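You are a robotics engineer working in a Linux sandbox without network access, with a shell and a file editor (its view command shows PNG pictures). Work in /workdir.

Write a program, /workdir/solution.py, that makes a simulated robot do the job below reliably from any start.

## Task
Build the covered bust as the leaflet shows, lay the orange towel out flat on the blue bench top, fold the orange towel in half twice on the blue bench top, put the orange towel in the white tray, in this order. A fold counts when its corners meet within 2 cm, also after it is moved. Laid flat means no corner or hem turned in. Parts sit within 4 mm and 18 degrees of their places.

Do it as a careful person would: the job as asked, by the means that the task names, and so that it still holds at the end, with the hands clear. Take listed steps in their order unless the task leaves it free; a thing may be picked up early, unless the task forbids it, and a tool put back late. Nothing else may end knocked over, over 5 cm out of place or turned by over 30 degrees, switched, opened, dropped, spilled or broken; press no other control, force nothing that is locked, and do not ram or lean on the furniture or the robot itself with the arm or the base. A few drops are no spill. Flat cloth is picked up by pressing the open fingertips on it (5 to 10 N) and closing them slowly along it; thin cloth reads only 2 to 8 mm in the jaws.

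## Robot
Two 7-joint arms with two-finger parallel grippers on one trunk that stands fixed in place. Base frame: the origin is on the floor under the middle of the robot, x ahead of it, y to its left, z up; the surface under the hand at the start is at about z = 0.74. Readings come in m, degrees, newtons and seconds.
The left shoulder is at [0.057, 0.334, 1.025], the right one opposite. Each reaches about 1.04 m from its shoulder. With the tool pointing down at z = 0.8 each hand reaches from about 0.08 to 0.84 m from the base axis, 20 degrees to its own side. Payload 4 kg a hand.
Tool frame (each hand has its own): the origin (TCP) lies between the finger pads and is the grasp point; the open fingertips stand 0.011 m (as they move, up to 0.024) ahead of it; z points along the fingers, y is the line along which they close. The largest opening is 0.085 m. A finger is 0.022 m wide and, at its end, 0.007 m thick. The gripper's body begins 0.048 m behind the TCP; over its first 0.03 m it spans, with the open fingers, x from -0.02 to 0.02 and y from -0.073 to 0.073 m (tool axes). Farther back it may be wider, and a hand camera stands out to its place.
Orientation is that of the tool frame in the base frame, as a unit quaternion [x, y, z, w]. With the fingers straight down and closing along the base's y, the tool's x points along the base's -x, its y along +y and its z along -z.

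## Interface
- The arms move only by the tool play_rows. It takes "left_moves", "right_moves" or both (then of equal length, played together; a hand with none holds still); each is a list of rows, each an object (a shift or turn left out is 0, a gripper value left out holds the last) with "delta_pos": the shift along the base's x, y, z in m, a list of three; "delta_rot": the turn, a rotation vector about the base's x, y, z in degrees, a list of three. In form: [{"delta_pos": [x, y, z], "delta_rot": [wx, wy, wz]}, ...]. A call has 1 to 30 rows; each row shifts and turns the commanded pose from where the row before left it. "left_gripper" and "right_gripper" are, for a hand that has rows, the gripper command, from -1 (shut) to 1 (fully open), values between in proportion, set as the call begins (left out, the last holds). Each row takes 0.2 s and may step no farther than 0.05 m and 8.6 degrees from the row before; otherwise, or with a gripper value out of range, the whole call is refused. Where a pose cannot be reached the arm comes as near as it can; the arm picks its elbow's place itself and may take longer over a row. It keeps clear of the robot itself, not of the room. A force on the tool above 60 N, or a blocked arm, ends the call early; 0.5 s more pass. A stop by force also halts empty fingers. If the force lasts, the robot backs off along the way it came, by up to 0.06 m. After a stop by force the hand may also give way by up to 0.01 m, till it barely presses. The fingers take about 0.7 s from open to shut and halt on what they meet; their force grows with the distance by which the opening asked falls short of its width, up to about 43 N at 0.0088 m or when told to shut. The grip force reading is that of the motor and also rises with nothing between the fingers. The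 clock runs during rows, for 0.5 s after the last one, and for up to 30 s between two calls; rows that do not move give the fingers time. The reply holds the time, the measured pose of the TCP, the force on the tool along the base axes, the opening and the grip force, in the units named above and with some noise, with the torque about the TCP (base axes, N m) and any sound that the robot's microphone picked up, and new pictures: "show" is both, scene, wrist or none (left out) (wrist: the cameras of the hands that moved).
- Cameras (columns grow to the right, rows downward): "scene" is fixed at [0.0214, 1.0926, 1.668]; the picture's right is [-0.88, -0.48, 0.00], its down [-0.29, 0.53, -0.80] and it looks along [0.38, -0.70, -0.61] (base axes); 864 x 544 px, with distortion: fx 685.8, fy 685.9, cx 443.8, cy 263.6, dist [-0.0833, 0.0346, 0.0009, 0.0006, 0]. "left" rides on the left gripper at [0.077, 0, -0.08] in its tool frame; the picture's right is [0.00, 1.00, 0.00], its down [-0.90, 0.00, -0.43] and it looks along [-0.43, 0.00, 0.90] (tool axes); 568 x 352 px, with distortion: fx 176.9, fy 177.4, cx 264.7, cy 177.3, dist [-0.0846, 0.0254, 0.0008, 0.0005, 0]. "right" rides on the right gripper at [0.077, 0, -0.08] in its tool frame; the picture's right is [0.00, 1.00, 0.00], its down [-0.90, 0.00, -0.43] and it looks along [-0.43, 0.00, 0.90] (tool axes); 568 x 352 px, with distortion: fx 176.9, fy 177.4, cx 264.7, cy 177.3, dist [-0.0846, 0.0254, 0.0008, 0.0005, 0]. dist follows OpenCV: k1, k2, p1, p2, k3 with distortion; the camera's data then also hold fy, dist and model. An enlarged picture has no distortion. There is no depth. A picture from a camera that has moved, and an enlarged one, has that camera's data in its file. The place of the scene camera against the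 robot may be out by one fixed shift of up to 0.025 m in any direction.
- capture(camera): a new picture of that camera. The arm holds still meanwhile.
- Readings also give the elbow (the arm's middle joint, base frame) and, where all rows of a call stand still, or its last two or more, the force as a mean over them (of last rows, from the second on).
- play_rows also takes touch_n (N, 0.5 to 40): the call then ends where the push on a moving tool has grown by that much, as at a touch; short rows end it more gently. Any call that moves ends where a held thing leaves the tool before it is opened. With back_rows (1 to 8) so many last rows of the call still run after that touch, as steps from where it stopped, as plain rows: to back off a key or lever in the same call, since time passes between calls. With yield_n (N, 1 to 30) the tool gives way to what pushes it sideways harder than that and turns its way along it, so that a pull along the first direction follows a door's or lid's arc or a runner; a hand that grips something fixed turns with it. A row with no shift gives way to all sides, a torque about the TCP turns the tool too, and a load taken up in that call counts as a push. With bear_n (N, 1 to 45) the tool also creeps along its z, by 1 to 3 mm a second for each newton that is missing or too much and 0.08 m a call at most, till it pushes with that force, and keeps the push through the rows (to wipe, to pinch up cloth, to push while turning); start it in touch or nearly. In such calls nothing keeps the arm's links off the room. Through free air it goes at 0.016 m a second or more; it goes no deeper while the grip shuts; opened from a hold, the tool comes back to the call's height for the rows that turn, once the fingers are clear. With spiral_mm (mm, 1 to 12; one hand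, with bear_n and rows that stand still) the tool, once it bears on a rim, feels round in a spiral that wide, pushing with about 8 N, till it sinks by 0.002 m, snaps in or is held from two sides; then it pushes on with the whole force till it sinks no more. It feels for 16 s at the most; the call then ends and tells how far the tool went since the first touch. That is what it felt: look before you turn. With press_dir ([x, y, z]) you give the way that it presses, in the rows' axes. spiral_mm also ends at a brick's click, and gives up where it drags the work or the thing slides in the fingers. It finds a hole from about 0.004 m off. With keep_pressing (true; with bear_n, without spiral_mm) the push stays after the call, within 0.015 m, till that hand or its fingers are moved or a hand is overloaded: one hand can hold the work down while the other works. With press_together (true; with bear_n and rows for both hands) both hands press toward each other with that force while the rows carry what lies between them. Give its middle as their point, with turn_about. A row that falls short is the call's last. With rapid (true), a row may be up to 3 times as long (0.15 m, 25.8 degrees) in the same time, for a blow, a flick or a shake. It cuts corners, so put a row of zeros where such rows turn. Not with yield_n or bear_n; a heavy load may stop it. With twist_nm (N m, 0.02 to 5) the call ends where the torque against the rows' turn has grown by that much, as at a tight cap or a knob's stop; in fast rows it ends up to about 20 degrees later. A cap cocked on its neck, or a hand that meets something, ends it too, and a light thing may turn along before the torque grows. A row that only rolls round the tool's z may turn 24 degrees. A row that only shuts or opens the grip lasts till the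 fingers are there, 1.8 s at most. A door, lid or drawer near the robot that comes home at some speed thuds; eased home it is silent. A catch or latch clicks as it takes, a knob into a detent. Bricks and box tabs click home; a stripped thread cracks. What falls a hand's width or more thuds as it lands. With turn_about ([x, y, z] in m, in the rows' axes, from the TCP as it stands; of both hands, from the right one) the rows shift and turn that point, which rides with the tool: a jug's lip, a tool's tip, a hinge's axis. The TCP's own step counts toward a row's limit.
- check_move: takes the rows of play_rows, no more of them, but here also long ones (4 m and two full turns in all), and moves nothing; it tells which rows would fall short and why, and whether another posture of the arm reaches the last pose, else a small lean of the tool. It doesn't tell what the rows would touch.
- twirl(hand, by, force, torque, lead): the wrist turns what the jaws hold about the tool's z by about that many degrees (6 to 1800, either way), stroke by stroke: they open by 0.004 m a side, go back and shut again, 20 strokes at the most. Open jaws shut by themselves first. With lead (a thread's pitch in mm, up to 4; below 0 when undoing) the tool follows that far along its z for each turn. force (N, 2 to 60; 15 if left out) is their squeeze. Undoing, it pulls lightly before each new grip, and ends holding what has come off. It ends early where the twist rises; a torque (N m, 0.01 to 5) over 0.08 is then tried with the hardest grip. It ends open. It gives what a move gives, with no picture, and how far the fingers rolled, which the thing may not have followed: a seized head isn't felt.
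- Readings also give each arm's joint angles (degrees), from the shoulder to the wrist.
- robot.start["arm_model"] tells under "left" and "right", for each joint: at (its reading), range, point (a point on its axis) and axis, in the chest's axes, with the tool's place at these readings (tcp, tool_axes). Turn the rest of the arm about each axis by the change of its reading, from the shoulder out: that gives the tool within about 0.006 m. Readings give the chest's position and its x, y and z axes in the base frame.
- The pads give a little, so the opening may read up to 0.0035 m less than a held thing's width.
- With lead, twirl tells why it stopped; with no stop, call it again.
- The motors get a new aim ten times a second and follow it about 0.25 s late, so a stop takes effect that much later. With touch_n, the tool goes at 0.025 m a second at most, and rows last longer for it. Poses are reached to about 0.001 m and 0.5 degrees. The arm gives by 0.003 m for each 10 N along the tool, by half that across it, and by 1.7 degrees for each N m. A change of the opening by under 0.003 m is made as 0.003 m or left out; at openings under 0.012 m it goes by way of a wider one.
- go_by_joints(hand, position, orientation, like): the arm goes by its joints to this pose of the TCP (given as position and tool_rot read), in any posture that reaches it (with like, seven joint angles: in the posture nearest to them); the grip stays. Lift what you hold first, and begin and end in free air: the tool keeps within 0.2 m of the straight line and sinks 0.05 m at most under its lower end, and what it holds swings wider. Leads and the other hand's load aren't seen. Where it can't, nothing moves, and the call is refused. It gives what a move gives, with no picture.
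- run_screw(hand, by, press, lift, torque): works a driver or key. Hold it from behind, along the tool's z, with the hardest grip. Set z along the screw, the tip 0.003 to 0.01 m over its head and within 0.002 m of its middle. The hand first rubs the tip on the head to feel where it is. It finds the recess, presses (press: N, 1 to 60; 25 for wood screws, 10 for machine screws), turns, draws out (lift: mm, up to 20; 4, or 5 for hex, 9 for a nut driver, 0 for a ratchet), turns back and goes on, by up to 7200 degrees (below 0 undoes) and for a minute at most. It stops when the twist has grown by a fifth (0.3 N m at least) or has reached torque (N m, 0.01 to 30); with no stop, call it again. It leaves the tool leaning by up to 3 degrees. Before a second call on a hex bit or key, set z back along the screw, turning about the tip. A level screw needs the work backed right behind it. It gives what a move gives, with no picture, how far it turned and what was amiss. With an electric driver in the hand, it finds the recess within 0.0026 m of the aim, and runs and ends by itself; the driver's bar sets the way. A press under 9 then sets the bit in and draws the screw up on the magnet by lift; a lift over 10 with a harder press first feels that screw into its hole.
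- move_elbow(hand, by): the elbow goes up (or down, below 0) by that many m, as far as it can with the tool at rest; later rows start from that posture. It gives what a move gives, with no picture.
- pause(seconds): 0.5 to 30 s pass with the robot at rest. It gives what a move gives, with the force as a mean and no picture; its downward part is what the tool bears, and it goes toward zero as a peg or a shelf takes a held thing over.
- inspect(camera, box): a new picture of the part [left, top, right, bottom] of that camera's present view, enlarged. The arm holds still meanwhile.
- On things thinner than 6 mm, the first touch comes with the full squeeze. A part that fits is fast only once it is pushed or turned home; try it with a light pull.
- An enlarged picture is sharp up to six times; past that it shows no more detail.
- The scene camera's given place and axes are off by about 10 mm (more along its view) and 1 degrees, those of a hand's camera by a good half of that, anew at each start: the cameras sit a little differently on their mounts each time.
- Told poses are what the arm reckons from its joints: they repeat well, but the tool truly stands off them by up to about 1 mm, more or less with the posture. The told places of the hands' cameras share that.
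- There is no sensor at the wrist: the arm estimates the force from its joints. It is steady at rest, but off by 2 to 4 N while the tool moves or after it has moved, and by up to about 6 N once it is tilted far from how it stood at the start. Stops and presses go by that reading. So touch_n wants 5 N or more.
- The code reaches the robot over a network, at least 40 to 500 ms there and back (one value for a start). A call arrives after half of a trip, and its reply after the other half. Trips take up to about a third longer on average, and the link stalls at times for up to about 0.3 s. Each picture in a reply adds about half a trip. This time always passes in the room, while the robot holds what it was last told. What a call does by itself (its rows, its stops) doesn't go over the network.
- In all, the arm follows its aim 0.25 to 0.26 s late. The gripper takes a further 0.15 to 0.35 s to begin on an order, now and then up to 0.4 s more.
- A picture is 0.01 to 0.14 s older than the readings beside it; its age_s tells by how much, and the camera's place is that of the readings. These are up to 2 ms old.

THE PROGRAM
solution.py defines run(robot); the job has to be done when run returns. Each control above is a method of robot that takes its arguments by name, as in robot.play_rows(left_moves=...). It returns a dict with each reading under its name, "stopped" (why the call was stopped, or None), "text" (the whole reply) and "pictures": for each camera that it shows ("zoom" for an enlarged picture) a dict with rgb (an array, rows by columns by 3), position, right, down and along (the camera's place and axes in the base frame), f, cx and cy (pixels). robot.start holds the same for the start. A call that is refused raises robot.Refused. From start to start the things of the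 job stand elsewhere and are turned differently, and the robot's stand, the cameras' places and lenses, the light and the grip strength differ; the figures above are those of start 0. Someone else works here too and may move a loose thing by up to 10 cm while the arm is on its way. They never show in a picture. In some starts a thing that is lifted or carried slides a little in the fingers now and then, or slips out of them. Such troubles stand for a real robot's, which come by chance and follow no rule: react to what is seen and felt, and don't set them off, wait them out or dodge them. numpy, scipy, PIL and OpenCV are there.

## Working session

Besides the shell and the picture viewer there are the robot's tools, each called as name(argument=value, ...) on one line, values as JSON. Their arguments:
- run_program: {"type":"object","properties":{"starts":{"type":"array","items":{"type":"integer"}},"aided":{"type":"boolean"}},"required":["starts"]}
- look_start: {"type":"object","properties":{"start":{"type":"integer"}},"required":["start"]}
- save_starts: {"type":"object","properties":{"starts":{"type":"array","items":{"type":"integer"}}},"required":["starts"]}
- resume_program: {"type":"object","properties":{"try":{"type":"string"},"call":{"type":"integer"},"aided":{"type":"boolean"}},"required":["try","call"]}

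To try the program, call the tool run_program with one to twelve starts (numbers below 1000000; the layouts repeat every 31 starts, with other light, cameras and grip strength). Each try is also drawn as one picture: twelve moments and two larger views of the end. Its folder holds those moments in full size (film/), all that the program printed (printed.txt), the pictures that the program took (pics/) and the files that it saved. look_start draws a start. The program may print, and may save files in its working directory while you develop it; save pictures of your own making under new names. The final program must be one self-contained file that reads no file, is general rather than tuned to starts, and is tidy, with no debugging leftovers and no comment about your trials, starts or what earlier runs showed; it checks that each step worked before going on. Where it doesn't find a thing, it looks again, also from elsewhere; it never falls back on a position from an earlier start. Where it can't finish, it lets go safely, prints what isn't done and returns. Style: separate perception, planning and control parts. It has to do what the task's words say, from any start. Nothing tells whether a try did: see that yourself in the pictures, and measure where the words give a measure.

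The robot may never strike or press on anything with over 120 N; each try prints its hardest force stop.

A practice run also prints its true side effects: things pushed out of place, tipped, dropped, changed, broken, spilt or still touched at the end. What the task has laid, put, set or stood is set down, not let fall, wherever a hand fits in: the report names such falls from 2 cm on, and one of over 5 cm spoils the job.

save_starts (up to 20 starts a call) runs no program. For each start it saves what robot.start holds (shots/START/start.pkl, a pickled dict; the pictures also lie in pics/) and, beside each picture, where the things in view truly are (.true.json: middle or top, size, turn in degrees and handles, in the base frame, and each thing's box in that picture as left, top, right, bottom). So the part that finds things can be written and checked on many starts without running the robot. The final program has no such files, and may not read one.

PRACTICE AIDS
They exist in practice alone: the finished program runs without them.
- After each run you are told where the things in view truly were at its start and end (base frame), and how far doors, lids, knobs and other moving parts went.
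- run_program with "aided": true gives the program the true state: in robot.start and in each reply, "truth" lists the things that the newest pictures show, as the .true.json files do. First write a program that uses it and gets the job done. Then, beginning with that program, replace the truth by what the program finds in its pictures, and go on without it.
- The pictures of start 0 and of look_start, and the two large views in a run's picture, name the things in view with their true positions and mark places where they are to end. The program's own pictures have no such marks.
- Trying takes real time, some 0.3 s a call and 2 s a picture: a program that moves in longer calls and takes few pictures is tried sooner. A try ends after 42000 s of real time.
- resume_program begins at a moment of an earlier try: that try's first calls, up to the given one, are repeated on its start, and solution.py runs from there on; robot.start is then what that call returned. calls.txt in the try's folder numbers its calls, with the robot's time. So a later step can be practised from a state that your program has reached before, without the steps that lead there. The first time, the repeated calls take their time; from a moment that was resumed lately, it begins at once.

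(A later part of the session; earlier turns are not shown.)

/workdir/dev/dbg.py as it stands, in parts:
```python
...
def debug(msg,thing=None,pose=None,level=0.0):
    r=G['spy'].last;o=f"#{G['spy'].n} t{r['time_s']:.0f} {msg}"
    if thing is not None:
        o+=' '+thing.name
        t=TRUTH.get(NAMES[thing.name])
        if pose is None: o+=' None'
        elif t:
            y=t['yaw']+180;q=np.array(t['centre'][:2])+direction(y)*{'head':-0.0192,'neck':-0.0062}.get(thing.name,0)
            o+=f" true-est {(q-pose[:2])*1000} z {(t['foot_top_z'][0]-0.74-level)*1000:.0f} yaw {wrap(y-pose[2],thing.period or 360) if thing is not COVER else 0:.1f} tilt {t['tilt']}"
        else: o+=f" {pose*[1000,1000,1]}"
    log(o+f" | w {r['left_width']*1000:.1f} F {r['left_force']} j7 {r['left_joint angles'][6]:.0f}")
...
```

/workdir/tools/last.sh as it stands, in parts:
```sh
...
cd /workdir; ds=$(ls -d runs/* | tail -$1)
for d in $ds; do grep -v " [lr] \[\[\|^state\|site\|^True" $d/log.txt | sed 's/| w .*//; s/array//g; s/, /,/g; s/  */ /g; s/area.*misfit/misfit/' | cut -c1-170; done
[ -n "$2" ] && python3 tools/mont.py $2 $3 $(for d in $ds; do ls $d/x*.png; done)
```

run_program(starts=[0,1,2,3,4,5,7,8,13,22,27,29], aided=true)

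```text
start 0: the program ran to its end; ended at 499 s after 343 calls; force stops 0; side effects: none; picture: runs/116_start0/film.png
truly, at the start (base frame, m): walnut plinth middle [0.505, 0.332, 0.761], turned -121.0 degrees; grey bust neck middle [0.436, 0.429, 0.772], turned 59.0 degrees; grey bust head middle [0.427, 0.18, 0.773], turned -22.0 degrees; clear dust cover middle [0.668, 0.507, 0.825], turned 28.0 degrees; orange towel middle [0.556, -0.039, 0.758], its own corners [[0.532, 0.002, 0.741], [0.645, 0.035, 0.761], [0.614, -0.051, 0.775], [0.482, -0.156, 0.741]], 30% lying open; blue bench top top [0.72, 0.0, 0.74], turned -90.0 degrees; white tray top [0.56, -0.37, 0.744], turned -90.0 degrees; bust stand middle [0.665, 0.29, 0.757], turned -90.0 degrees; white tray middle [0.56, -0.37, 0.755], turned -90.0 degrees
truly, at the end (base frame, m): walnut plinth middle [0.665, 0.268, 0.781], turned -91.0 degrees; grey bust neck middle [0.665, 0.274, 0.814], turned -91.0 degrees; grey bust head middle [0.664, 0.3, 0.863], turned -90.0 degrees; clear dust cover middle [0.667, 0.515, 0.825], turned 28.0 degrees; orange towel middle [0.556, -0.039, 0.758], its own corners [[0.532, 0.002, 0.741], [0.645, 0.035, 0.761], [0.614, -0.051, 0.775], [0.482, -0.156, 0.741]], 30% lying open; blue bench top top [0.72, 0.0, 0.74], turned -90.0 degrees; white tray top [0.56, -0.37, 0.744], turned -90.0 degrees; white tray middle [0.56, -0.37, 0.755], turned -90.0 degrees; bust stand middle [0.665, 0.29, 0.757], turned -90.0 degrees

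start 1: the program ran to its end; ended at 665 s after 678 calls; force stops 0; side effects: bu neck on the floor; picture: runs/116_start1/film.png
truly, at the start (base frame, m): walnut plinth middle [0.424, 0.153, 0.761], turned -116.0 degrees; grey bust neck middle [0.521, 0.388, 0.772], turned -122.0 degrees; grey bust head middle [0.532, 0.096, 0.773], turned 123.0 degrees; clear dust cover middle [0.708, 0.323, 0.825], turned -138.0 degrees; orange towel middle [0.571, -0.214, 0.759], its own corners [[0.532, -0.182, 0.741], [0.63, -0.111, 0.754], [0.62, -0.21, 0.769], [0.516, -0.348, 0.741]], 30% lying open; blue bench top top [0.72, -0.15, 0.74], turned -90.0 degrees; white tray top [0.56, -0.52, 0.744], turned -90.0 degrees; bust stand middle [0.665, 0.14, 0.757], turned -90.0 degrees; white tray middle [0.56, -0.52, 0.755], turned -90.0 degrees; leaflet middle [0.876, -0.218, 0.873], turned -78.0 degrees
truly, at the end (base frame, m): walnut plinth middle [0.667, 0.117, 0.779], turned -1.0 degrees; grey bust neck middle [0.395, 0.601, 0.016], turned 38.0 degrees; grey bust head middle [0.533, 0.095, 0.773], turned 122.0 degrees; clear dust cover middle [0.708, 0.323, 0.825], turned -138.0 degrees; orange towel middle [0.571, -0.214, 0.759], its own corners [[0.532, -0.182, 0.741], [0.63, -0.111, 0.754], [0.62, -0.21, 0.769], [0.516, -0.348, 0.741]], 30% lying open; blue bench top top [0.72, -0.15, 0.74], turned -90.0 degrees; white tray top [0.56, -0.52, 0.744], turned -90.0 degrees; bust stand middle [0.665, 0.14, 0.757], turned -90.0 degrees; white tray middle [0.56, -0.52, 0.755], turned -90.0 degrees

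start 2: the program ran to its end; ended at 1435 s after 905 calls; force stops 0; side effects: none; picture: runs/116_start2/film.png
truly, at the start (base frame, m): walnut plinth middle [0.529, 0.041, 0.761], turned 63.0 degrees; grey bust neck middle [0.482, -0.082, 0.772], turned -139.0 degrees; grey bust head middle [0.544, 0.184, 0.773], turned 48.0 degrees; clear dust cover middle [0.771, 0.335, 0.825], turned -172.0 degrees; orange towel middle [0.677, -0.173, 0.76], its own corners [[0.634, -0.127, 0.743], [0.724, -0.065, 0.76], [0.81, -0.209, 0.753], [0.608, -0.3, 0.741]], 32% lying open; blue bench top top [0.77, -0.15, 0.74], turned -90.0 degrees; white tray top [0.61, -0.52, 0.744], turned -90.0 degrees; bust stand middle [0.715, 0.14, 0.757], turned -90.0 degrees; white tray middle [0.61, -0.52, 0.755], turned -90.0 degrees
truly, at the end (base frame, m): walnut plinth middle [0.716, 0.118, 0.781], turned 89.0 degrees; grey bust neck middle [0.716, 0.123, 0.814], turned -92.0 degrees; grey bust head middle [0.717, 0.149, 0.863], turned -91.0 degrees; clear dust cover middle [0.909, 0.377, 0.805], turned 107.0 degrees; orange towel middle [0.677, -0.173, 0.76], its own corners [[0.634, -0.127, 0.743], [0.724, -0.065, 0.76], [0.81, -0.209, 0.753], [0.608, -0.3, 0.741]], 32% lying open; blue bench top top [0.77, -0.15, 0.74], turned -90.0 degrees; white tray top [0.61, -0.52, 0.744], turned -90.0 degrees; bust stand middle [0.715, 0.14, 0.757], turned -90.0 degrees

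start 3: the program ran to its end; ended at 962 s after 774 calls; force stops 0; side effects: none; picture: runs/116_start3/film.png
truly, at the start (base frame, m): walnut plinth middle [0.504, 0.395, 0.761], turned -114.0 degrees; grey bust neck middle [0.469, 0.294, 0.772], turned 137.0 degrees; grey bust head middle [0.494, 0.187, 0.773], turned 116.0 degrees; clear dust cover middle [0.636, 0.362, 0.825], turned -97.0 degrees; orange towel middle [0.568, -0.152, 0.757], its own corners [[0.524, -0.119, 0.741], [0.623, -0.063, 0.752], [0.652, -0.154, 0.789], [0.509, -0.29, 0.741]], 34% lying open; blue bench top top [0.72, -0.1, 0.74], turned -90.0 degrees; white tray top [0.56, -0.47, 0.744], turned -90.0 degrees; bust stand middle [0.665, 0.19, 0.757], turned -90.0 degrees; white tray middle [0.56, -0.47, 0.755], turned -90.0 degrees; leaflet middle [0.859, -0.215, 0.873], turned -96.0 degrees
truly, at the end (base frame, m): walnut plinth middle [0.665, 0.168, 0.781], turned -91.0 degrees; grey bust neck middle [0.664, 0.174, 0.814], turned -92.0 degrees; grey bust head middle [0.588, 0.31, 0.754], turned -87.0 degrees; clear dust cover middle [0.636, 0.362, 0.825], turned -97.0 degrees; orange towel middle [0.568, -0.152, 0.757], its own corners [[0.524, -0.119, 0.741], [0.623, -0.063, 0.752], [0.652, -0.154, 0.789], [0.509, -0.29, 0.741]], 34% lying open; blue bench top top [0.72, -0.1, 0.74], turned -90.0 degrees; white tray top [0.56, -0.47, 0.744], turned -90.0 degrees; leaflet middle [0.859, -0.215, 0.873], turned -96.0 degrees; bust stand middle [0.665, 0.19, 0.757], turned -90.0 degrees; white tray middle [0.56, -0.47, 0.755], turned -90.0 degrees

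start 4: the program ran to its end; ended at 579 s after 351 calls; force stops 0; side effects: none; picture: runs/116_start4/film.png
truly, at the start (base frame, m): walnut plinth middle [0.52, 0.414, 0.761], turned 36.0 degrees; grey bust neck middle [0.529, 0.272, 0.772], turned 62.0 degrees; grey bust head middle [0.59, 0.171, 0.773], turned 95.0 degrees; clear dust cover middle [0.729, 0.473, 0.825], turned -143.0 degrees; orange towel middle [0.665, -0.067, 0.759], its own corners [[0.633, -0.01, 0.741], [0.769, -0.003, 0.756], [0.706, -0.095, 0.756], [0.555, -0.161, 0.741]], 31% lying open; blue bench top top [0.77, -0.05, 0.74], turned -90.0 degrees; white tray top [0.61, -0.42, 0.744], turned -90.0 degrees; bust stand middle [0.715, 0.24, 0.757], turned -90.0 degrees; white tray middle [0.61, -0.42, 0.755], turned -90.0 degrees
truly, at the end (base frame, m): walnut plinth middle [0.715, 0.219, 0.781], turned -1.0 degrees; grey bust neck middle [0.715, 0.224, 0.814], turned -92.0 degrees; grey bust head middle [0.716, 0.25, 0.863], turned -91.0 degrees; clear dust cover middle [0.728, 0.473, 0.825], turned -142.0 degrees; orange towel middle [0.665, -0.067, 0.759], its own corners [[0.633, -0.01, 0.741], [0.769, -0.003, 0.756], [0.706, -0.095, 0.756], [0.555, -0.161, 0.741]], 31% lying open; blue bench top top [0.77, -0.05, 0.74], turned -90.0 degrees; white tray top [0.61, -0.42, 0.744], turned -90.0 degrees; white tray middle [0.61, -0.42, 0.755], turned -90.0 degrees; bust stand middle [0.715, 0.24, 0.757], turned -90.0 degrees

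start 5: the program ran to its end; ended at 652 s after 416 calls; force stops 0; side effects: none; picture: runs/116_start5/film.png
truly, at the start (base frame, m): walnut plinth middle [0.495, 0.329, 0.761], turned -165.0 degrees; grey bust neck middle [0.598, 0.328, 0.772], turned -34.0 degrees; grey bust head middle [0.536, 0.19, 0.773], turned 81.0 degrees; clear dust cover middle [0.644, 0.464, 0.825], turned -102.0 degrees; orange towel middle [0.654, -0.065, 0.758], its own corners [[0.619, -0.019, 0.741], [0.747, 0.034, 0.756], [0.72, -0.073, 0.77], [0.588, -0.175, 0.741]], 32% lying open; blue bench top top [0.77, -0.05, 0.74], turned -90.0 degrees; white tray top [0.61, -0.42, 0.744], turned -90.0 degrees; bust stand middle [0.715, 0.24, 0.757], turned -90.0 degrees; white tray middle [0.61, -0.42, 0.755], turned -90.0 degrees; leaflet middle [0.903, -0.102, 0.873], turned -82.0 degrees
truly, at the end (base frame, m): walnut plinth middle [0.716, 0.218, 0.781], turned -90.0 degrees; grey bust neck middle [0.716, 0.222, 0.814], turned -90.0 degrees; grey bust head middle [0.715, 0.249, 0.863], turned -90.0 degrees; clear dust cover middle [0.647, 0.466, 0.825], turned -103.0 degrees; orange towel middle [0.654, -0.065, 0.758], its own corners [[0.619, -0.019, 0.741], [0.747, 0.034, 0.756], [0.72, -0.073, 0.77], [0.588, -0.175, 0.741]], 32% lying open; blue bench top top [0.77, -0.05, 0.74], turned -90.0 degrees; white tray top [0.61, -0.42, 0.744], turned -90.0 degrees; white tray middle [0.61, -0.42, 0.755], turned -90.0 degrees

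start 7: the program ran to its end; ended at 2054 s after 1271 calls; force stops 0; side effects: bu head on the floor; picture: runs/116_start7/film.png
truly, at the start (base frame, m): walnut plinth middle [0.468, 0.316, 0.761], turned -23.0 degrees; grey bust neck middle [0.47, 0.124, 0.772], turned 58.0 degrees; grey bust head middle [0.375, 0.281, 0.773], turned 15.0 degrees; clear dust cover middle [0.48, 0.551, 0.825], turned -32.0 degrees; orange towel middle [0.527, -0.008, 0.758], its own corners [[0.485, 0.047, 0.742], [0.625, 0.079, 0.754], [0.577, -0.034, 0.746], [0.442, -0.11, 0.741]], 31% lying open; blue bench top top [0.67, 0.05, 0.74], turned -90.0 degrees; white tray top [0.51, -0.32, 0.744], turned -90.0 degrees; bust stand middle [0.615, 0.34, 0.757], turned -90.0 degrees; white tray middle [0.51, -0.32, 0.755], turned -90.0 degrees
truly, at the end (base frame, m): walnut plinth middle [0.616, 0.318, 0.781], turned -1.0 degrees; grey bust neck middle [0.616, 0.323, 0.814], turned -91.0 degrees; grey bust head middle [0.241, 0.007, 0.014], turned 42.0 degrees; clear dust cover middle [0.48, 0.551, 0.825], turned -32.0 degrees; orange towel middle [0.525, -0.01, 0.756], its own corners [[0.485, 0.047, 0.742], [0.625, 0.079, 0.754], [0.574, -0.044, 0.741], [0.425, -0.118, 0.741]], 34% lying open; blue bench top top [0.67, 0.05, 0.74], turned -90.0 degrees; white tray top [0.51, -0.32, 0.744], turned -90.0 degrees; leaflet middle [0.835, -0.06, 0.873], turned -69.0 degrees; white tray middle [0.51, -0.32, 0.755], turned -90.0 degrees

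start 8: the program ran to its end; ended at 903 s after 751 calls; force stops 0; side effects: bu head on the floor; picture: runs/116_start8/film.png
truly, at the start (base frame, m): walnut plinth middle [0.509, 0.326, 0.761], turned 104.0 degrees; grey bust neck middle [0.6, 0.34, 0.772], turned -108.0 degrees; grey bust head middle [0.464, 0.158, 0.773], turned 123.0 degrees; clear dust cover middle [0.707, 0.463, 0.825], turned 5.0 degrees; orange towel middle [0.634, -0.067, 0.76], its own corners [[0.614, -0.021, 0.741], [0.73, -0.023, 0.762], [0.661, -0.086, 0.776], [0.519, -0.152, 0.741]], 29% lying open; blue bench top top [0.77, 0.0, 0.74], turned -90.0 degrees; white tray top [0.61, -0.37, 0.744], turned -90.0 degrees; bust stand middle [0.715, 0.29, 0.757], turned -90.0 degrees
truly, at the end (base frame, m): walnut plinth middle [0.715, 0.268, 0.781], turned 179.0 degrees; grey bust neck middle [0.714, 0.274, 0.814], turned -92.0 degrees; grey bust head middle [0.269, -0.237, 0.014], turned -77.0 degrees; clear dust cover middle [0.707, 0.463, 0.825], turned 5.0 degrees; orange towel middle [0.634, -0.067, 0.76], its own corners [[0.614, -0.021, 0.741], [0.73, -0.023, 0.762], [0.661, -0.086, 0.776], [0.519, -0.152, 0.741]], 29% lying open; blue bench top top [0.77, 0.0, 0.74], turned -90.0 degrees; white tray top [0.61, -0.37, 0.744], turned -90.0 degrees; leaflet middle [0.954, -0.084, 0.873], turned -105.0 degrees; bust stand middle [0.715, 0.29, 0.757], turned -90.0 degrees; white tray middle [0.61, -0.37, 0.755], turned -90.0 degrees

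start 13: the program crashed; ended at 660 s after 514 calls; force stops 0; side effects: none; picture: runs/116_start13/film.png
truly, at the start (base frame, m): walnut plinth middle [0.518, 0.163, 0.761], turned 136.0 degrees; grey bust neck middle [0.668, 0.194, 0.772], turned -179.0 degrees; grey bust head middle [0.434, 0.306, 0.773], turned -57.0 degrees; clear dust cover middle [0.555, 0.578, 0.825], turned -49.0 degrees; orange towel middle [0.649, 0.035, 0.761], its own corners [[0.603, 0.076, 0.741], [0.726, 0.101, 0.754], [0.687, 0.04, 0.766], [0.551, -0.068, 0.741]], 28% lying open; blue bench top top [0.72, 0.05, 0.74], turned -90.0 degrees; white tray top [0.56, -0.32, 0.744], turned -90.0 degrees; bust stand middle [0.665, 0.34, 0.757], turned -90.0 degrees; white tray middle [0.56, -0.32, 0.755], turned -90.0 degrees
truly, at the end (base frame, m): walnut plinth middle [0.665, 0.318, 0.781], turned 179.0 degrees; grey bust neck middle [0.664, 0.323, 0.814], turned -91.0 degrees; grey bust head middle [0.665, 0.35, 0.863], turned -92.0 degrees; clear dust cover middle [0.554, 0.58, 0.825], turned -49.0 degrees; orange towel middle [0.649, 0.035, 0.761], its own corners [[0.603, 0.076, 0.741], [0.726, 0.101, 0.754], [0.687, 0.04, 0.766], [0.551, -0.068, 0.741]], 28% lying open; blue bench top top [0.72, 0.05, 0.74], turned -90.0 degrees; white tray top [0.56, -0.32, 0.744], turned -90.0 degrees; white tray middle [0.56, -0.32, 0.755], turned -90.0 degrees
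Traceback (most recent call last):
  File "solution.py", line 2404, in run
    try: Test(P).build()
         ~~~~~~~~~~~~~^^
  File "solution.py", line 1687, in build
    self.add(self.order[len(built)], goal)
    ~~~~~~~~^^^^^^^^^^^^^^^^^^^^^^^^^^^^^^
  File "solution.py", line 2392, in add
    A.shift(h,RNG.uniform(0.09,0.15)*UP,step=0.025);A.grip([h],0.06,rest=2);A.shift(h,0.1*UP);A.grip([h],0.06,rest=20);P.view_of(h,self.poses[COVER],0.2,0.4);A.robot.capture(camera='scene')
                                                                                                                       ~~~~~~~~~^^^^^^^^^^^^^^^^^^^^^^^^^^^^^
  File "solution.py", line 1660, in view_of
    self.travel(hand, goal, opening=FULL_OPENING)
    ~~~~~~~~~~~^^^^^^^^^^^^^^^^^^^^^^^^^^^^^^^^^^
  File "solution.py", line 1643, in travel
    path = route(hand, self.arms.waypoint(hand), goal, balls, columns)
  File "solution.py", line 844, in route
    return [path[0], path[len(path) // 2], path[-1], goal]
            ^^^^
UnboundLocalError: cannot access local variable 'path' where it is not associated with a value

start 22: the program ran to its end; ended at 584 s after 396 calls; force stops 0; side effects: none; picture: runs/116_start22/film.png
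truly, at the start (base frame, m): walnut plinth middle [0.574, 0.04, 0.761], turned -67.0 degrees; grey bust neck middle [0.655, -0.012, 0.772], turned 135.0 degrees; grey bust head middle [0.456, 0.101, 0.773], turned -57.0 degrees; clear dust cover middle [0.577, 0.326, 0.825], turned -127.0 degrees; orange towel middle [0.654, -0.228, 0.758], its own corners [[0.637, -0.184, 0.741], [0.76, -0.161, 0.758], [0.701, -0.265, 0.774], [0.575, -0.326, 0.741]], 31% lying open; blue bench top top [0.77, -0.15, 0.74], turned -90.0 degrees; white tray top [0.61, -0.52, 0.744], turned -90.0 degrees; bust stand middle [0.715, 0.14, 0.757], turned -90.0 degrees; white tray middle [0.61, -0.52, 0.755], turned -90.0 degrees; leaflet middle [0.896, -0.2, 0.873], turned -98.0 degrees
truly, at the end (base frame, m): walnut plinth middle [0.716, 0.118, 0.781], turned -92.0 degrees; grey bust neck middle [0.716, 0.123, 0.814], turned -92.0 degrees; grey bust head middle [0.716, 0.149, 0.863], turned -92.0 degrees; clear dust cover middle [0.602, 0.342, 0.825], turned -126.0 degrees; orange towel middle [0.654, -0.228, 0.758], its own corners [[0.637, -0.184, 0.741], [0.76, -0.161, 0.758], [0.701, -0.265, 0.774], [0.575, -0.326, 0.741]], 31% lying open; blue bench top top [0.77, -0.15, 0.74], turned -90.0 degrees; white tray top [0.61, -0.52, 0.744], turned -90.0 degrees; bust stand middle [0.715, 0.14, 0.757], turned -90.0 degrees

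start 27: the program ran to its end; ended at 659 s after 570 calls; force stops 0; side effects: bu neck on the floor; picture: runs/116_start27/film.png
truly, at the start (base frame, m): walnut plinth middle [0.465, 0.255, 0.761], turned 93.0 degrees; grey bust neck middle [0.399, 0.422, 0.772], turned 157.0 degrees; grey bust head middle [0.469, 0.158, 0.773], turned -140.0 degrees; clear dust cover middle [0.63, 0.394, 0.825], turned 10.0 degrees; orange towel middle [0.602, -0.122, 0.758], its own corners [[0.559, -0.09, 0.741], [0.659, -0.023, 0.759], [0.657, -0.123, 0.76], [0.537, -0.248, 0.741]], 30% lying open; blue bench top top [0.67, -0.1, 0.74], turned -90.0 degrees; white tray top [0.51, -0.47, 0.744], turned -90.0 degrees; bust stand middle [0.615, 0.19, 0.757], turned -90.0 degrees; white tray middle [0.51, -0.47, 0.755], turned -90.0 degrees; leaflet middle [0.819, 0.003, 0.873], turned -97.0 degrees
truly, at the end (base frame, m): walnut plinth middle [0.616, 0.168, 0.781], turned 89.0 degrees; grey bust neck middle [0.278, 0.563, 0.016], turned 116.0 degrees; grey bust head middle [0.469, 0.158, 0.773], turned -140.0 degrees; clear dust cover middle [0.63, 0.394, 0.825], turned 10.0 degrees; orange towel middle [0.602, -0.122, 0.758], its own corners [[0.559, -0.09, 0.741], [0.659, -0.023, 0.759], [0.657, -0.123, 0.76], [0.537, -0.248, 0.741]], 30% lying open; blue bench top top [0.67, -0.1, 0.74], turned -90.0 degrees; white tray top [0.51, -0.47, 0.744], turned -90.0 degrees; bust stand middle [0.615, 0.19, 0.757], turned -90.0 degrees; white tray middle [0.51, -0.47, 0.755], turned -90.0 degrees; leaflet middle [0.819, 0.003, 0.873], turned -97.0 degrees

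start 29: the program ran to its end; ended at 497 s after 482 calls; force stops 0; side effects: none; picture: runs/116_start29/film.png
truly, at the start (base frame, m): walnut plinth middle [0.525, 0.295, 0.761], turned -123.0 degrees; grey bust neck middle [0.51, 0.139, 0.772], turned 67.0 degrees; grey bust head middle [0.587, 0.072, 0.773], turned 96.0 degrees; clear dust cover middle [0.663, 0.381, 0.825], turned 149.0 degrees; orange towel middle [0.672, -0.17, 0.757], its own corners [[0.666, -0.113, 0.741], [0.787, -0.133, 0.765], [0.763, -0.285, 0.743], [0.548, -0.243, 0.741]], 34% lying open; blue bench top top [0.82, -0.1, 0.74], turned -90.0 degrees; white tray top [0.66, -0.47, 0.744], turned -90.0 degrees; bust stand middle [0.765, 0.19, 0.757], turned -90.0 degrees; white tray middle [0.66, -0.47, 0.755], turned -90.0 degrees
truly, at the end (base frame, m): walnut plinth middle [0.519, 0.248, 0.757], turned 106.0 degrees; grey bust neck middle [0.51, 0.139, 0.772], turned 67.0 degrees; grey bust head middle [0.587, 0.072, 0.773], turned 96.0 degrees; clear dust cover middle [0.663, 0.381, 0.825], turned 149.0 degrees; orange towel middle [0.672, -0.17, 0.757], its own corners [[0.666, -0.113, 0.741], [0.787, -0.133, 0.765], [0.763, -0.285, 0.743], [0.548, -0.243, 0.741]], 34% lying open; blue bench top top [0.82, -0.1, 0.74], turned -90.0 degrees; white tray top [0.66, -0.47, 0.744], turned -90.0 degrees; bust stand middle [0.765, 0.19, 0.757], turned -90.0 degrees
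```

```bash
cd /workdir; for s in 0 1 2 3 4 5 7 8 13 22 27 29; do echo == $s; grep "TOPPLED\|fallen\|righting\|STOP\|SHORT\|END\|DROPPED\|released\|LOST" runs/116_start$s/log.txt | sed 's/ F \[.*//; s/array//g; s/true-est/te/; s/  */ /g; s/ te .* z / z /' | cut -c1-150 | awk '/fallen.*None/{n++; if(n>3)next}1' | head -32; done
```

```text
== 0
#77 t95 released plinth z 0 yaw -0.0 tilt 0 | w 66.0
#92 TOPPLED neck
#168 t204 fallen [442.9 440. ] (([ 54.2, 78.6, -29.7]), ([414.3, 406.3, 741.6])) neck z -19 yaw 65.0 tilt 107 | w 85.1
#172 t212 righting [447.7 445.8 773.7] [240. -24. -41.6] [490.5 387.8 767.7] [236.5 37. 46.5] 37 | w 85.1
#177 t232 righting grip | w 37.6
 STOP 243.0 stopped in row 10 (left hand): the force on the tool changed by as much as was asked
#181 t243 righting set [-0.1 0.6 1.1] | w 37.6
 STOP 275.5 stopped in row 15 (left hand): the force on the tool changed by as much as was asked
 STOP 283.5 stopped in row 23 (left hand): the force on the tool changed by as much as was asked
#203 t291 released neck z 0 yaw -0.0 tilt 0 | w 58.1
#217 TOPPLED head
#294 t393 fallen [455.3 252.8] (([-31. , 94.3, -12.3]), ([414.5, 221.4, 740.3])) head z -19 yaw -160.0 tilt 96 | w 85.1
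#298 t400 righting [456.3 294.4 786.5] [100. 10.4 -59.1] [520.1 373. 797.5] [106.5 -18.8 32.9] 13 | w 85.1
#303 t417 righting grip | w 15.2
 STOP 427.8 stopped in row 10 (left hand): the force on the tool changed by as much as was asked
#307 t428 righting set [-0.3 0.1 2.5] | w 15.2
#327 t470 released head z -0 yaw 1.0 tilt 0 | w 60.1
 SHORT left hand out of reach, approached as far as the arm can: row 2 (row 2: joint 6 at its end (1 is at the shoulder); short by 0.031 m and 0.0 deg
COVER DROPPED [667.1 507.7 0. ] {'name': 'clear dust cover', 'centre': [0.667, 0.515, 0.825], 'size': [0.129, 0.129, 0.17], 'yaw': 28.0, 'tilt': 0, 'f
END cover test
== 1
#73 TOPPLED plinth
 STOP 156.5 stopped in row 21 (left hand): the force on the tool changed by as much as was asked
#155 t164 released plinth z -12 yaw -0.1 tilt 127 | w 66.0
#170 TOPPLED neck
#243 t249 fallen [793.7 -76.7] None neck z -749 yaw -142.0 tilt 95 | w 84.7
#251 t261 fallen [ 855.6 -229.3] None neck z -749 yaw -142.0 tilt 95 | w 84.7
#259 t274 fallen [531.9 96. ] None neck z -749 yaw -142.0 tilt 95 | w 84.7
END the neck was not found upright
== 2
#73 TOPPLED plinth
 STOP 148.1 stopped in row 19 (left hand): the force on the tool changed by as much as was asked
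#95 t156 released plinth z 0 yaw -0.2 tilt 0 | w 66.1
 SHORT left hand out of reach, approached as far as the arm can: row 3 (row 3: the arm would meet the other arm; short by 0.007 m and 7.0 degrees)
#110 TOPPLED neck
 SHORT left hand out of reach, approached as far as the arm can: row 1 (row 1: the arm would meet the other arm; short by 0.034 m and 2.0 degrees)
 SHORT left hand out of reach, approached as far as the arm can: row 1 (row 1: the arm would meet the other arm; short by 0.034 m and 2.0 degrees)
 SHORT left hand out of reach, approached as far as the arm can: row 1 (row 1: the arm would meet the other arm; short by 0.04 m and 0.0 degrees)
#248 t336 fallen [ 441.5 -116.9] (([-83.6, -45.6, -30.5]), ([ 398.9, -148.8, 740.5])) neck z -19 yaw -137.0 tilt 107 | w 85.1
#252 t346 righting [ 425.2 -127. 773.3] [210. 52. 30.] [567.9 372.1 770.7] [238.8 -26.1 -40. ] 37 | w 85.1
#257 t367 righting grip | w 37.6
 STOP 382.1 stopped in row 10 (left hand): the force on the tool changed by as much as was asked
#261 t382 righting set [-0.4 -0.2 -0.5] | w 37.3
 STOP 417.9 stopped in row 18 (left hand): the force on the tool changed by as much as was asked
#280 t426 released neck z -40 yaw -88.2 tilt 123 | w 58.9
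#352 t509 fallen [713.8 168. ] (([-38.6, 74.7, -54.1]), ([676.6, 132.3, 762.6])) neck z 2 yaw 1.0 tilt 123 | w 85.1
#356 t520 righting [696.8 162.6 811.1] [110. 0. 0.] [565.1 346.2 777.4] [110. -21.9 42.4] 41 | w 85.1
#361 t537 righting grip | w 42.8
 STOP 549.0 stopped in row 10 (left hand): the force on the tool changed by as much as was asked
#365 t549 righting set [-0. 0.4 1.1] | w 42.8
#441 t642 fallen [558.3 370.3] (([-45.4, 89.1, 0.7]), ([534.9, 338.2, 741.8])) neck z -13 yaw 27.0 tilt 88 | w 85.1
#445 t653 righting [553.5 382.4 777.6] [110. 16.4 -45.1] [567.7 344.8 776.1] [114.3 -24. 34.6] 40 | w 85.1
#450 t671 righting grip | w 40.3
 STOP 682.0 stopped in row 9 (left hand): the force on the tool changed by as much as was asked
#454 t682 righting set [0. 0.1 0.1] | w 40.3
 STOP 713.5 stopped in row 18 (left hand): the force on the tool changed by as much as was asked
#472 t722 released neck z -48 yaw -1.2 tilt 94 | w 58.0
#544 t805 fallen [608.3 204.2] (([99.6, -4.9, -8.1]), ([580. , 178.3, 741.2])) neck z -6 yaw 88.0 tilt 94 | w 85.1
#548 t816 righting [618.1 206.4 766.9] [190. -11.8 -2.1] [554. 357.3 781.1] [247.9 39.6 55.2] 40 | w 85.1
#553 t834 righting grip | w 38.9
 STOP 846.8 stopped in row 10 (left hand): the force on the tool changed by as much as was asked
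#557 t847 righting set [0.1 0.6 1.1] | w 38.9
== 3
#73 TOPPLED plinth
 STOP 114.1 stopped in row 17 (left hand): the force on the tool changed by as much as was asked
 STOP 118.9 stopped in row 11 (left hand): the force on the tool changed by as much as was asked
 STOP 124.2 stopped in row 13 (left hand): the force on the tool changed by as much as was asked
 STOP 130.9 stopped in row 11 (left hand): the force on the tool changed by as much as was asked
#104 t138 released plinth z 0 yaw -0.9 tilt 0 | w 66.0
#118 TOPPLED neck
#191 t226 fallen [415. 323.1] (([54.9, 83.5, 4. ]), ([388. , 288. , 741.4])) neck z -13 yaw 144.0 tilt 87 | w 84.8
#195 t233 righting [438.5 365.9 771.3] [ 60. -12. -20.8] [470.7 435.1 813.3] [58.9 36.4 52.4] 9 | w 84.8
#200 t248 righting grip | w 8.3
 STOP 258.8 stopped in row 9 (left hand): the force on the tool changed by as much as was asked
#204 t259 righting set [0.4 0.1 4.5] | w 6.0
#222 t297 released neck z 0 yaw -0.9 tilt 0 | w 58.0
#236 TOPPLED head
#309 t386 fallen [578.8 302. ] (([ 99. , 4.9, -13.2]), ([553.5, 272.1, 738.9])) head z -19 yaw 93.0 tilt 96 | w 85.2
#321 t415 fallen [681.5 186.8] None head z -19 yaw 93.0 tilt 96 | w 85.2
#330 t427 fallen [ 826.8 -187.4] None head z -19 yaw 93.0 tilt 96 | w 85.2
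#397 t488 fallen [575.8 302.9] (([ 99.2, 3.6, -12.1]), ([553.4, 272.4, 739.9])) head z -19 yaw 93.0 tilt 96 | w 85.2
#409 t519 fallen [682.8 189.6] None head z -19 yaw 93.0 tilt 96 | w 85.2
#485 t593 fallen [575.8 302.9] (([ 99. , 4.6, -13. ]), ([553.4, 272.2, 739.3])) head z -19 yaw 93.0 tilt 96 | w 85.2
#572 t696 fallen [576.8 302.7] (([ 99.1, 3.7, -12.9]), ([553.3, 272.3, 739.6])) head z -19 yaw 93.0 tilt 96 | w 85.2
#667 t812 fallen [575.8 302.9] (([ 99.3, 3.7, -11.4]), ([553.4, 272.3, 739.5])) head z -19 yaw 93.0 tilt 96 | w 85.2
#754 t918 fallen [577.7 302.1] (([ 99. , 3.9, -13.2]), ([553.3, 272.3, 739.3])) head z -19 yaw 93.0 tilt 96 | w 85.2
END the head was not found upright
== 4
#77 t108 released plinth z 0 yaw 0.9 tilt 0 | w 66.1
#92 TOPPLED neck
#165 t228 fallen [541.8 257.7] (([-17.8, 98.1, -7.6]), ([513. , 232.5, 739.9])) neck z -6 yaw -169.0 tilt 94 | w 85.1
#169 t237 righting [536.6 271.1 767.4] [290. 12.3 -33.8] [538.4 389.4 776.1] [284.9 -3.7 58.8] 40 | w 85.1
#175 t259 righting grip | w 40.9
 STOP 270.6 stopped in row 10 (left hand): the force on the tool changed by as much as was asked
#179 t271 righting set [0.5 0.7 1. ] | w 40.9
 STOP 305.1 stopped in row 18 (left hand): the force on the tool changed by as much as was asked
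 STOP 312.6 stopped in row 10 (left hand): the force on the tool changed by as much as was asked
 STOP 318.9 stopped in row 14 (left hand): the force on the tool changed by as much as was asked
 STOP 325.8 stopped in row 17 (left hand): the force on the tool changed by as much as was asked
#211 t343 released neck z 0 yaw -1.1 tilt 0 | w 58.1
#225 TOPPLED head
#303 t459 fallen [669. 178.1] (([59.5, 72.8, 34. ]), ([630.6, 139.3, 742.9])) head z -15 yaw -33.0 tilt 68 | w 85.1
#307 t468 righting [661.1 187.5 805.8] [50. -7.7 -9.2] [514.6 400.5 794.3] [50.1 27.2 33.5] 16 | w 85.1
#312 t486 righting grip | w 16.8
 STOP 497.0 stopped in row 10 (left hand): the force on the tool changed by as much as was asked
#316 t497 righting set [0.6 0.4 2.1] | w 16.8
#334 t542 released head z -0 yaw -0.1 tilt 0 | w 59.8
 SHORT left hand out of reach, approached as far as the arm can: row 4 (row 4: joint 4 at its end (1 is at the shoulder); short by 0.022 m and 0.0 deg
 SHORT left hand out of reach, approached as far as the arm can: row 1 (row 1: joint 4 at its end (1 is at the shoulder); short by 0.028 m and 0.0 deg
COVER DROPPED [729.2 474. 0. ] {'name': 'clear dust cover', 'centre': [0.728, 0.473, 0.825], 'size': [0.129, 0.129, 0.17], 'yaw': -142.0, 'tilt': 0, '
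END cover test
== 5
#77 t106 released plinth z 0 yaw 0.2 tilt 0 | w 66.0
#92 TOPPLED neck
#165 t223 fallen [574.5 388.2] (([-99.4, 7.5, -8.3]), ([532. , 363.2, 739.8])) neck z -6 yaw -94.0 tilt 94 | w 85.3
#169 t232 righting [539.2 380.1 770.4] [190. 35.5 6.3] [504.1 332.5 795.8] [62.6 41.7 43.2] 38 | w 85.3
#174 t252 righting grip | w 37.2
 STOP 266.8 stopped in row 10 (left hand): the force on the tool changed by as much as was asked
#178 t267 righting set [0.4 0.7 1.8] | w 37.2
 STOP 300.2 stopped in row 24 (left hand): the force on the tool changed by as much as was asked
#196 t308 released neck z 0 yaw 1.2 tilt 0 | w 58.0
#211 TOPPLED head
#283 t418 fallen [613.4 175.9] (([ 95.2, -30. , -6.2]), ([584.3, 135.4, 740.1])) head z -17 yaw -108.0 tilt 94 | w 85.3
#287 t425 righting [642.1 180.9 787.5] [170. 0. 0.] [544.5 155.8 787.5] [230. 0. 0.] 15 | w 85.3
#292 t444 righting grip | w 19.2
 STOP 454.8 stopped in row 9 (left hand): the force on the tool changed by as much as was asked
#296 t455 righting set [ 0.8 -0.7 1.6] | w 19.2
#368 t533 fallen [534.3 128.8] (([74.8, 65.9, -7.9]), ([500.4, 86.6, 739.6])) head z -17 yaw -49.0 tilt 94 | w 85.3
#372 t545 righting [550.9 161.4 782.7] [ 50. -38.6 -46. ] [512.2 129.2 794.8] [43.3 31.3 16.9] 15 | w 85.3
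#377 t563 righting grip | w 20.1
 STOP 573.9 stopped in row 10 (left hand): the force on the tool changed by as much as was asked
#381 t574 righting set [ 0.6 0.7 -0.2] | w 20.1
#399 t617 released head z -0 yaw 1.2 tilt 0 | w 60.5
COVER DROPPED [645.4 464.1 0. ] {'name': 'clear dust cover', 'centre': [0.647, 0.466, 0.825], 'size': [0.129, 0.129, 0.17], 'yaw': -103.0, 'tilt': 0, 
END cover test
== 7
#73 TOPPLED plinth
 STOP 146.7 stopped in row 21 (left hand): the force on the tool changed by as much as was asked
#96 t155 released plinth z -12 yaw 0.0 tilt 127 | w 66.1
#111 TOPPLED neck
#187 t277 fallen [385.4 -11.1] (([43.8, 89.5, -8.4]), ([353.8, -38.3, 739.9])) neck z -9 yaw -26.0 tilt 95 | w 85.1
#191 t287 righting [399.4 3.8 768.1] [ 50. -38.6 -46. ] [719.3 527.7 780.1] [60.7 3.8 37.1] 41 | w 85.1
#196 t306 righting grip | w 40.3
 STOP 321.4 stopped in row 10 (left hand): the force on the tool changed by as much as was asked
#200 t321 righting set [0.1 0.2 0.9] | w 40.0
 STOP 367.8 stopped in row 9 (left hand): the force on the tool changed by as much as was asked
 STOP 374.0 stopped in row 14 (left hand): the force on the tool changed by as much as was asked
 STOP 380.7 stopped in row 16 (left hand): the force on the tool changed by as much as was asked
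 STOP 387.1 stopped in row 15 (left hand): the force on the tool changed by as much as was asked
 STOP 393.3 stopped in row 14 (left hand): the force on the tool changed by as much as was asked
 STOP 399.8 stopped in row 15 (left hand): the force on the tool changed by as much as was asked
 STOP 406.3 stopped in row 15 (left hand): the force on the tool changed by as much as was asked
 STOP 412.6 stopped in row 15 (left hand): the force on the tool changed by as much as was asked
 STOP 419.3 stopped in row 16 (left hand): the force on the tool changed by as much as was asked
 STOP 426.0 stopped in row 15 (left hand): the force on the tool changed by as much as was asked
 STOP 432.5 stopped in row 15 (left hand): the force on the tool changed by as much as was asked
 STOP 439.0 stopped in row 15 (left hand): the force on the tool changed by as much as was asked
 STOP 445.5 stopped in row 15 (left hand): the force on the tool changed by as much as was asked
 STOP 451.6 stopped in row 13 (left hand): the force on the tool changed by as much as was asked
 STOP 458.0 stopped in row 15 (left hand): the force on the tool changed by as much as was asked
 STOP 464.5 stopped in row 15 (left hand): the force on the tool changed by as much as was asked
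 STOP 471.4 stopped in row 16 (left hand): the force on the tool changed by as much as was asked
 STOP 477.6 stopped in row 14 (left hand): the force on the tool changed by as much as was asked
 STOP 484.3 stopped in row 15 (left hand): the force on the tool changed by as much as was asked
 STOP 490.8 stopped in row 15 (left hand): the force on the tool changed by as much as was asked
 STOP 498.4 stopped in row 10 (left hand): the force on the tool changed by as much as was asked
 STOP 506.1 stopped in row 11 (left hand): the force on the tool changed by as much as was asked
 STOP 512.4 stopped in row 14 (left hand): the force on the tool changed by as much as was asked
== 8
 STOP 84.3 stopped in row 4 (left hand): the held thing left the tool
#69 t84 LOST | w 16.8
#90 t134 released plinth z 0 yaw 0.1 tilt 0 | w 65.9
#104 TOPPLED neck
#180 t236 fallen [622.8 282.8] (([-22.4, -97. , -9.5]), ([601.4, 241.2, 740.8])) neck z -6 yaw -13.0 tilt 94 | w 85.3
#184 t244 righting [616.5 230.3 770.8] [80. 6.3 35.5] [541.9 397.9 814.5] [108.4 15.3 -57.5] 6 | w 85.3
#189 t261 righting grip | w 6.1
 STOP 264.0 stopped in row 9 (left hand): the held thing left the tool
 STOP 264.7 stopped in row 1 (left hand): the held thing left the tool
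#191 t265 righting set [ 73.7 -167.5 94.8] | w 0.0
#259 t334 fallen [600.5 335.5] (([-47.7, 83.1, -28.6]), ([573.3, 303.8, 741.3])) neck z -19 yaw 130.0 tilt 107 | w 85.3
#263 t343 righting [592.8 347.7 767.1] [120. 30. -52.] [545.4 370.6 774.7] [119.9 -23.1 40.5] 37 | w 85.3
#268 t361 righting grip | w 37.2
 STOP 372.2 stopped in row 10 (left hand): the force on the tool changed by as much as was asked
#272 t372 righting set [-0.6 0.3 2.4] | w 37.2
 STOP 413.1 stopped in row 23 (left hand): the force on the tool changed by as much as was asked
#293 t421 released neck z 0 yaw -0.9 tilt 0 | w 58.4
#307 TOPPLED head
#379 t513 fallen [735.7 279.7] None head z -759 yaw 103.0 tilt 96 | w 85.3
#387 t526 fallen [934. -21.7] None head z -759 yaw 103.0 tilt 96 | w 85.3
#453 t590 fallen [736.4 279.1] None head z -759 yaw 103.0 tilt 96 | w 85.3
END the head was not found upright
== 13
#73 TOPPLED plinth
#149 t143 fallen [477.5 156.4] (([-57.5, -81.8, -0.7]), ([452.9, 129.6, 740.3])) plinth z 0 yaw -35.0 tilt 90 | w 84.8
#153 t152 righting [470.4 144.7 768.5] [60. 12. 20.8] [483.5 163.8 765.2] [ 58.2 -40.4 -52.8] 47 | w 84.8
 STOP 164.7 stopped in row 3 (left hand): the force on the tool changed by as much as was asked
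#156 t165 righting grip | w 65.3
#156 t165 righting set [-21.1 -33.2 40. ] | w 65.3
#228 t223 fallen [421.2 164.6] (([-47.7, -87.9, -1.3]), ([397.9, 135. , 739.4])) plinth z 0 yaw -29.0 tilt 90 | w 84.8
#232 t231 righting [411.9 143.4 764. ] [240. 30. 52.] [480.4 161.6 774.3] [241.1 -13.5 -27.6] 46 | w 84.8
#237 t252 righting grip | w 46.1
 STOP 261.9 stopped in row 10 (left hand): the force on the tool changed by as much as was asked
#241 t262 righting set [-1.1 0. 0.7] | w 46.1
#261 t307 released plinth z 0 yaw -0.9 tilt 0 | w 65.9
#275 TOPPLED neck
#351 t396 fallen [666.8 202.5] (([-95.9, -4.2, -28. ]), ([623.8, 182.9, 739.5])) neck z -19 yaw -167.0 tilt 107 | w 85.1
#355 t404 righting [656.7 201.5 774.9] [180. 60. 0.] [487.5 176.1 767.5] [242.2 -19.2 -42.2] 37 | w 85.1
#360 t423 righting grip | w 37.8
 STOP 434.5 stopped in row 9 (left hand): the force on the tool changed by as much as was asked
#364 t434 righting set [ 0.3 -0.2 1.6] | w 37.8
#383 t476 released neck z 0 yaw -0.9 tilt 0 | w 57.9
#398 TOPPLED head
#470 t567 fallen [451.4 225.3] (([ 42.9, -88. , -20.6]), ([423.7, 189.7, 740.5])) head z -11 yaw -58.0 tilt 103 | w 85.1
#474 t576 righting [455.3 216.5 767.5] [120. -18. 31.2] [498.3 224.2 774.9] [117.7 26.2 -60.6] 39 | w 85.1
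#479 t591 righting grip | w 40.3
 STOP 601.1 stopped in row 10 (left hand): the force on the tool changed by as much as was asked
#483 t601 righting set [-0.4 -0.5 -1.2] | w 40.3
#501 t637 released head z -0 yaw -0.9 tilt 0 | w 60.2
== 22
#77 t108 released plinth z 0 yaw 0.2 tilt 0 | w 66.0
#91 TOPPLED neck
#167 t222 fallen [626.7 37.2] (([-99.6, 3.1, -8.7]), ([583.4, 10.9, 740.4])) neck z -9 yaw 88.0 tilt 95 | w 85.2
#171 t232 righting [608.8 43.3 778.9] [160. 45.1 -16.4] [558.2 -4.2 777. ] [-8.1 47.9 13.7] 40 | w 85.2
#176 t251 righting grip | w 38.4
 STOP 267.6 stopped in row 10 (left hand): the force on the tool changed by as much as was asked
#181 t268 righting set [ 0.2 -0.3 1.7] | w 38.4
#201 t318 released neck z 0 yaw -0.8 tilt 0 | w 57.9
#215 TOPPLED head
#287 t419 fallen [487.2 33.3] (([ 45. , -86.9, -20.4]), ([459.5, -1.2, 740.2])) head z -11 yaw -56.0 tilt 103 | w 85.2
#291 t429 righting [496.6 16.8 768.3] [120. -12. 20.8] [558.7 4.2 791. ] [119.1 27.7 -56.4] 39 | w 85.2
#296 t446 righting grip | w 39.9
 STOP 457.3 stopped in row 10 (left hand): the force on the tool changed by as much as was asked
#300 t457 righting set [ 0.3 -0.3 0.1] | w 39.6
#318 t498 released head z -0 yaw -0.8 tilt 0 | w 60.0
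COVER DROPPED [576.6 327.1 0. ] {'name': 'clear dust cover', 'centre': [0.602, 0.342, 0.825], 'size': [0.129, 0.129, 0.17], 'yaw': -126.0, 'tilt': 0, 
END cover test
== 27
#77 t101 released plinth z 0 yaw 0.4 tilt 0 | w 65.9
#91 TOPPLED neck
#168 t208 fallen [ 769.3 -108.6] None neck z -759 yaw -64.0 tilt 107 | w 85.3
#176 t223 fallen [466.3 157. ] None neck z -759 yaw -64.0 tilt 107 | w 85.3
#246 t294 fallen [ 773.9 -107.1] None neck z -759 yaw -64.0 tilt 107 | w 85.3
END the neck was not found upright
== 29
#73 TOPPLED plinth
#146 t164 fallen [535.2 252.1] None plinth z -15 yaw 16.0 tilt 137 | w 84.8
#213 t230 fallen [534.4 251. ] None plinth z -15 yaw 16.0 tilt 137 | w 85.2
#281 t296 fallen [534. 251.9] None plinth z -15 yaw 16.0 tilt 137 | w 85.2
END the plinth was not found upright
```

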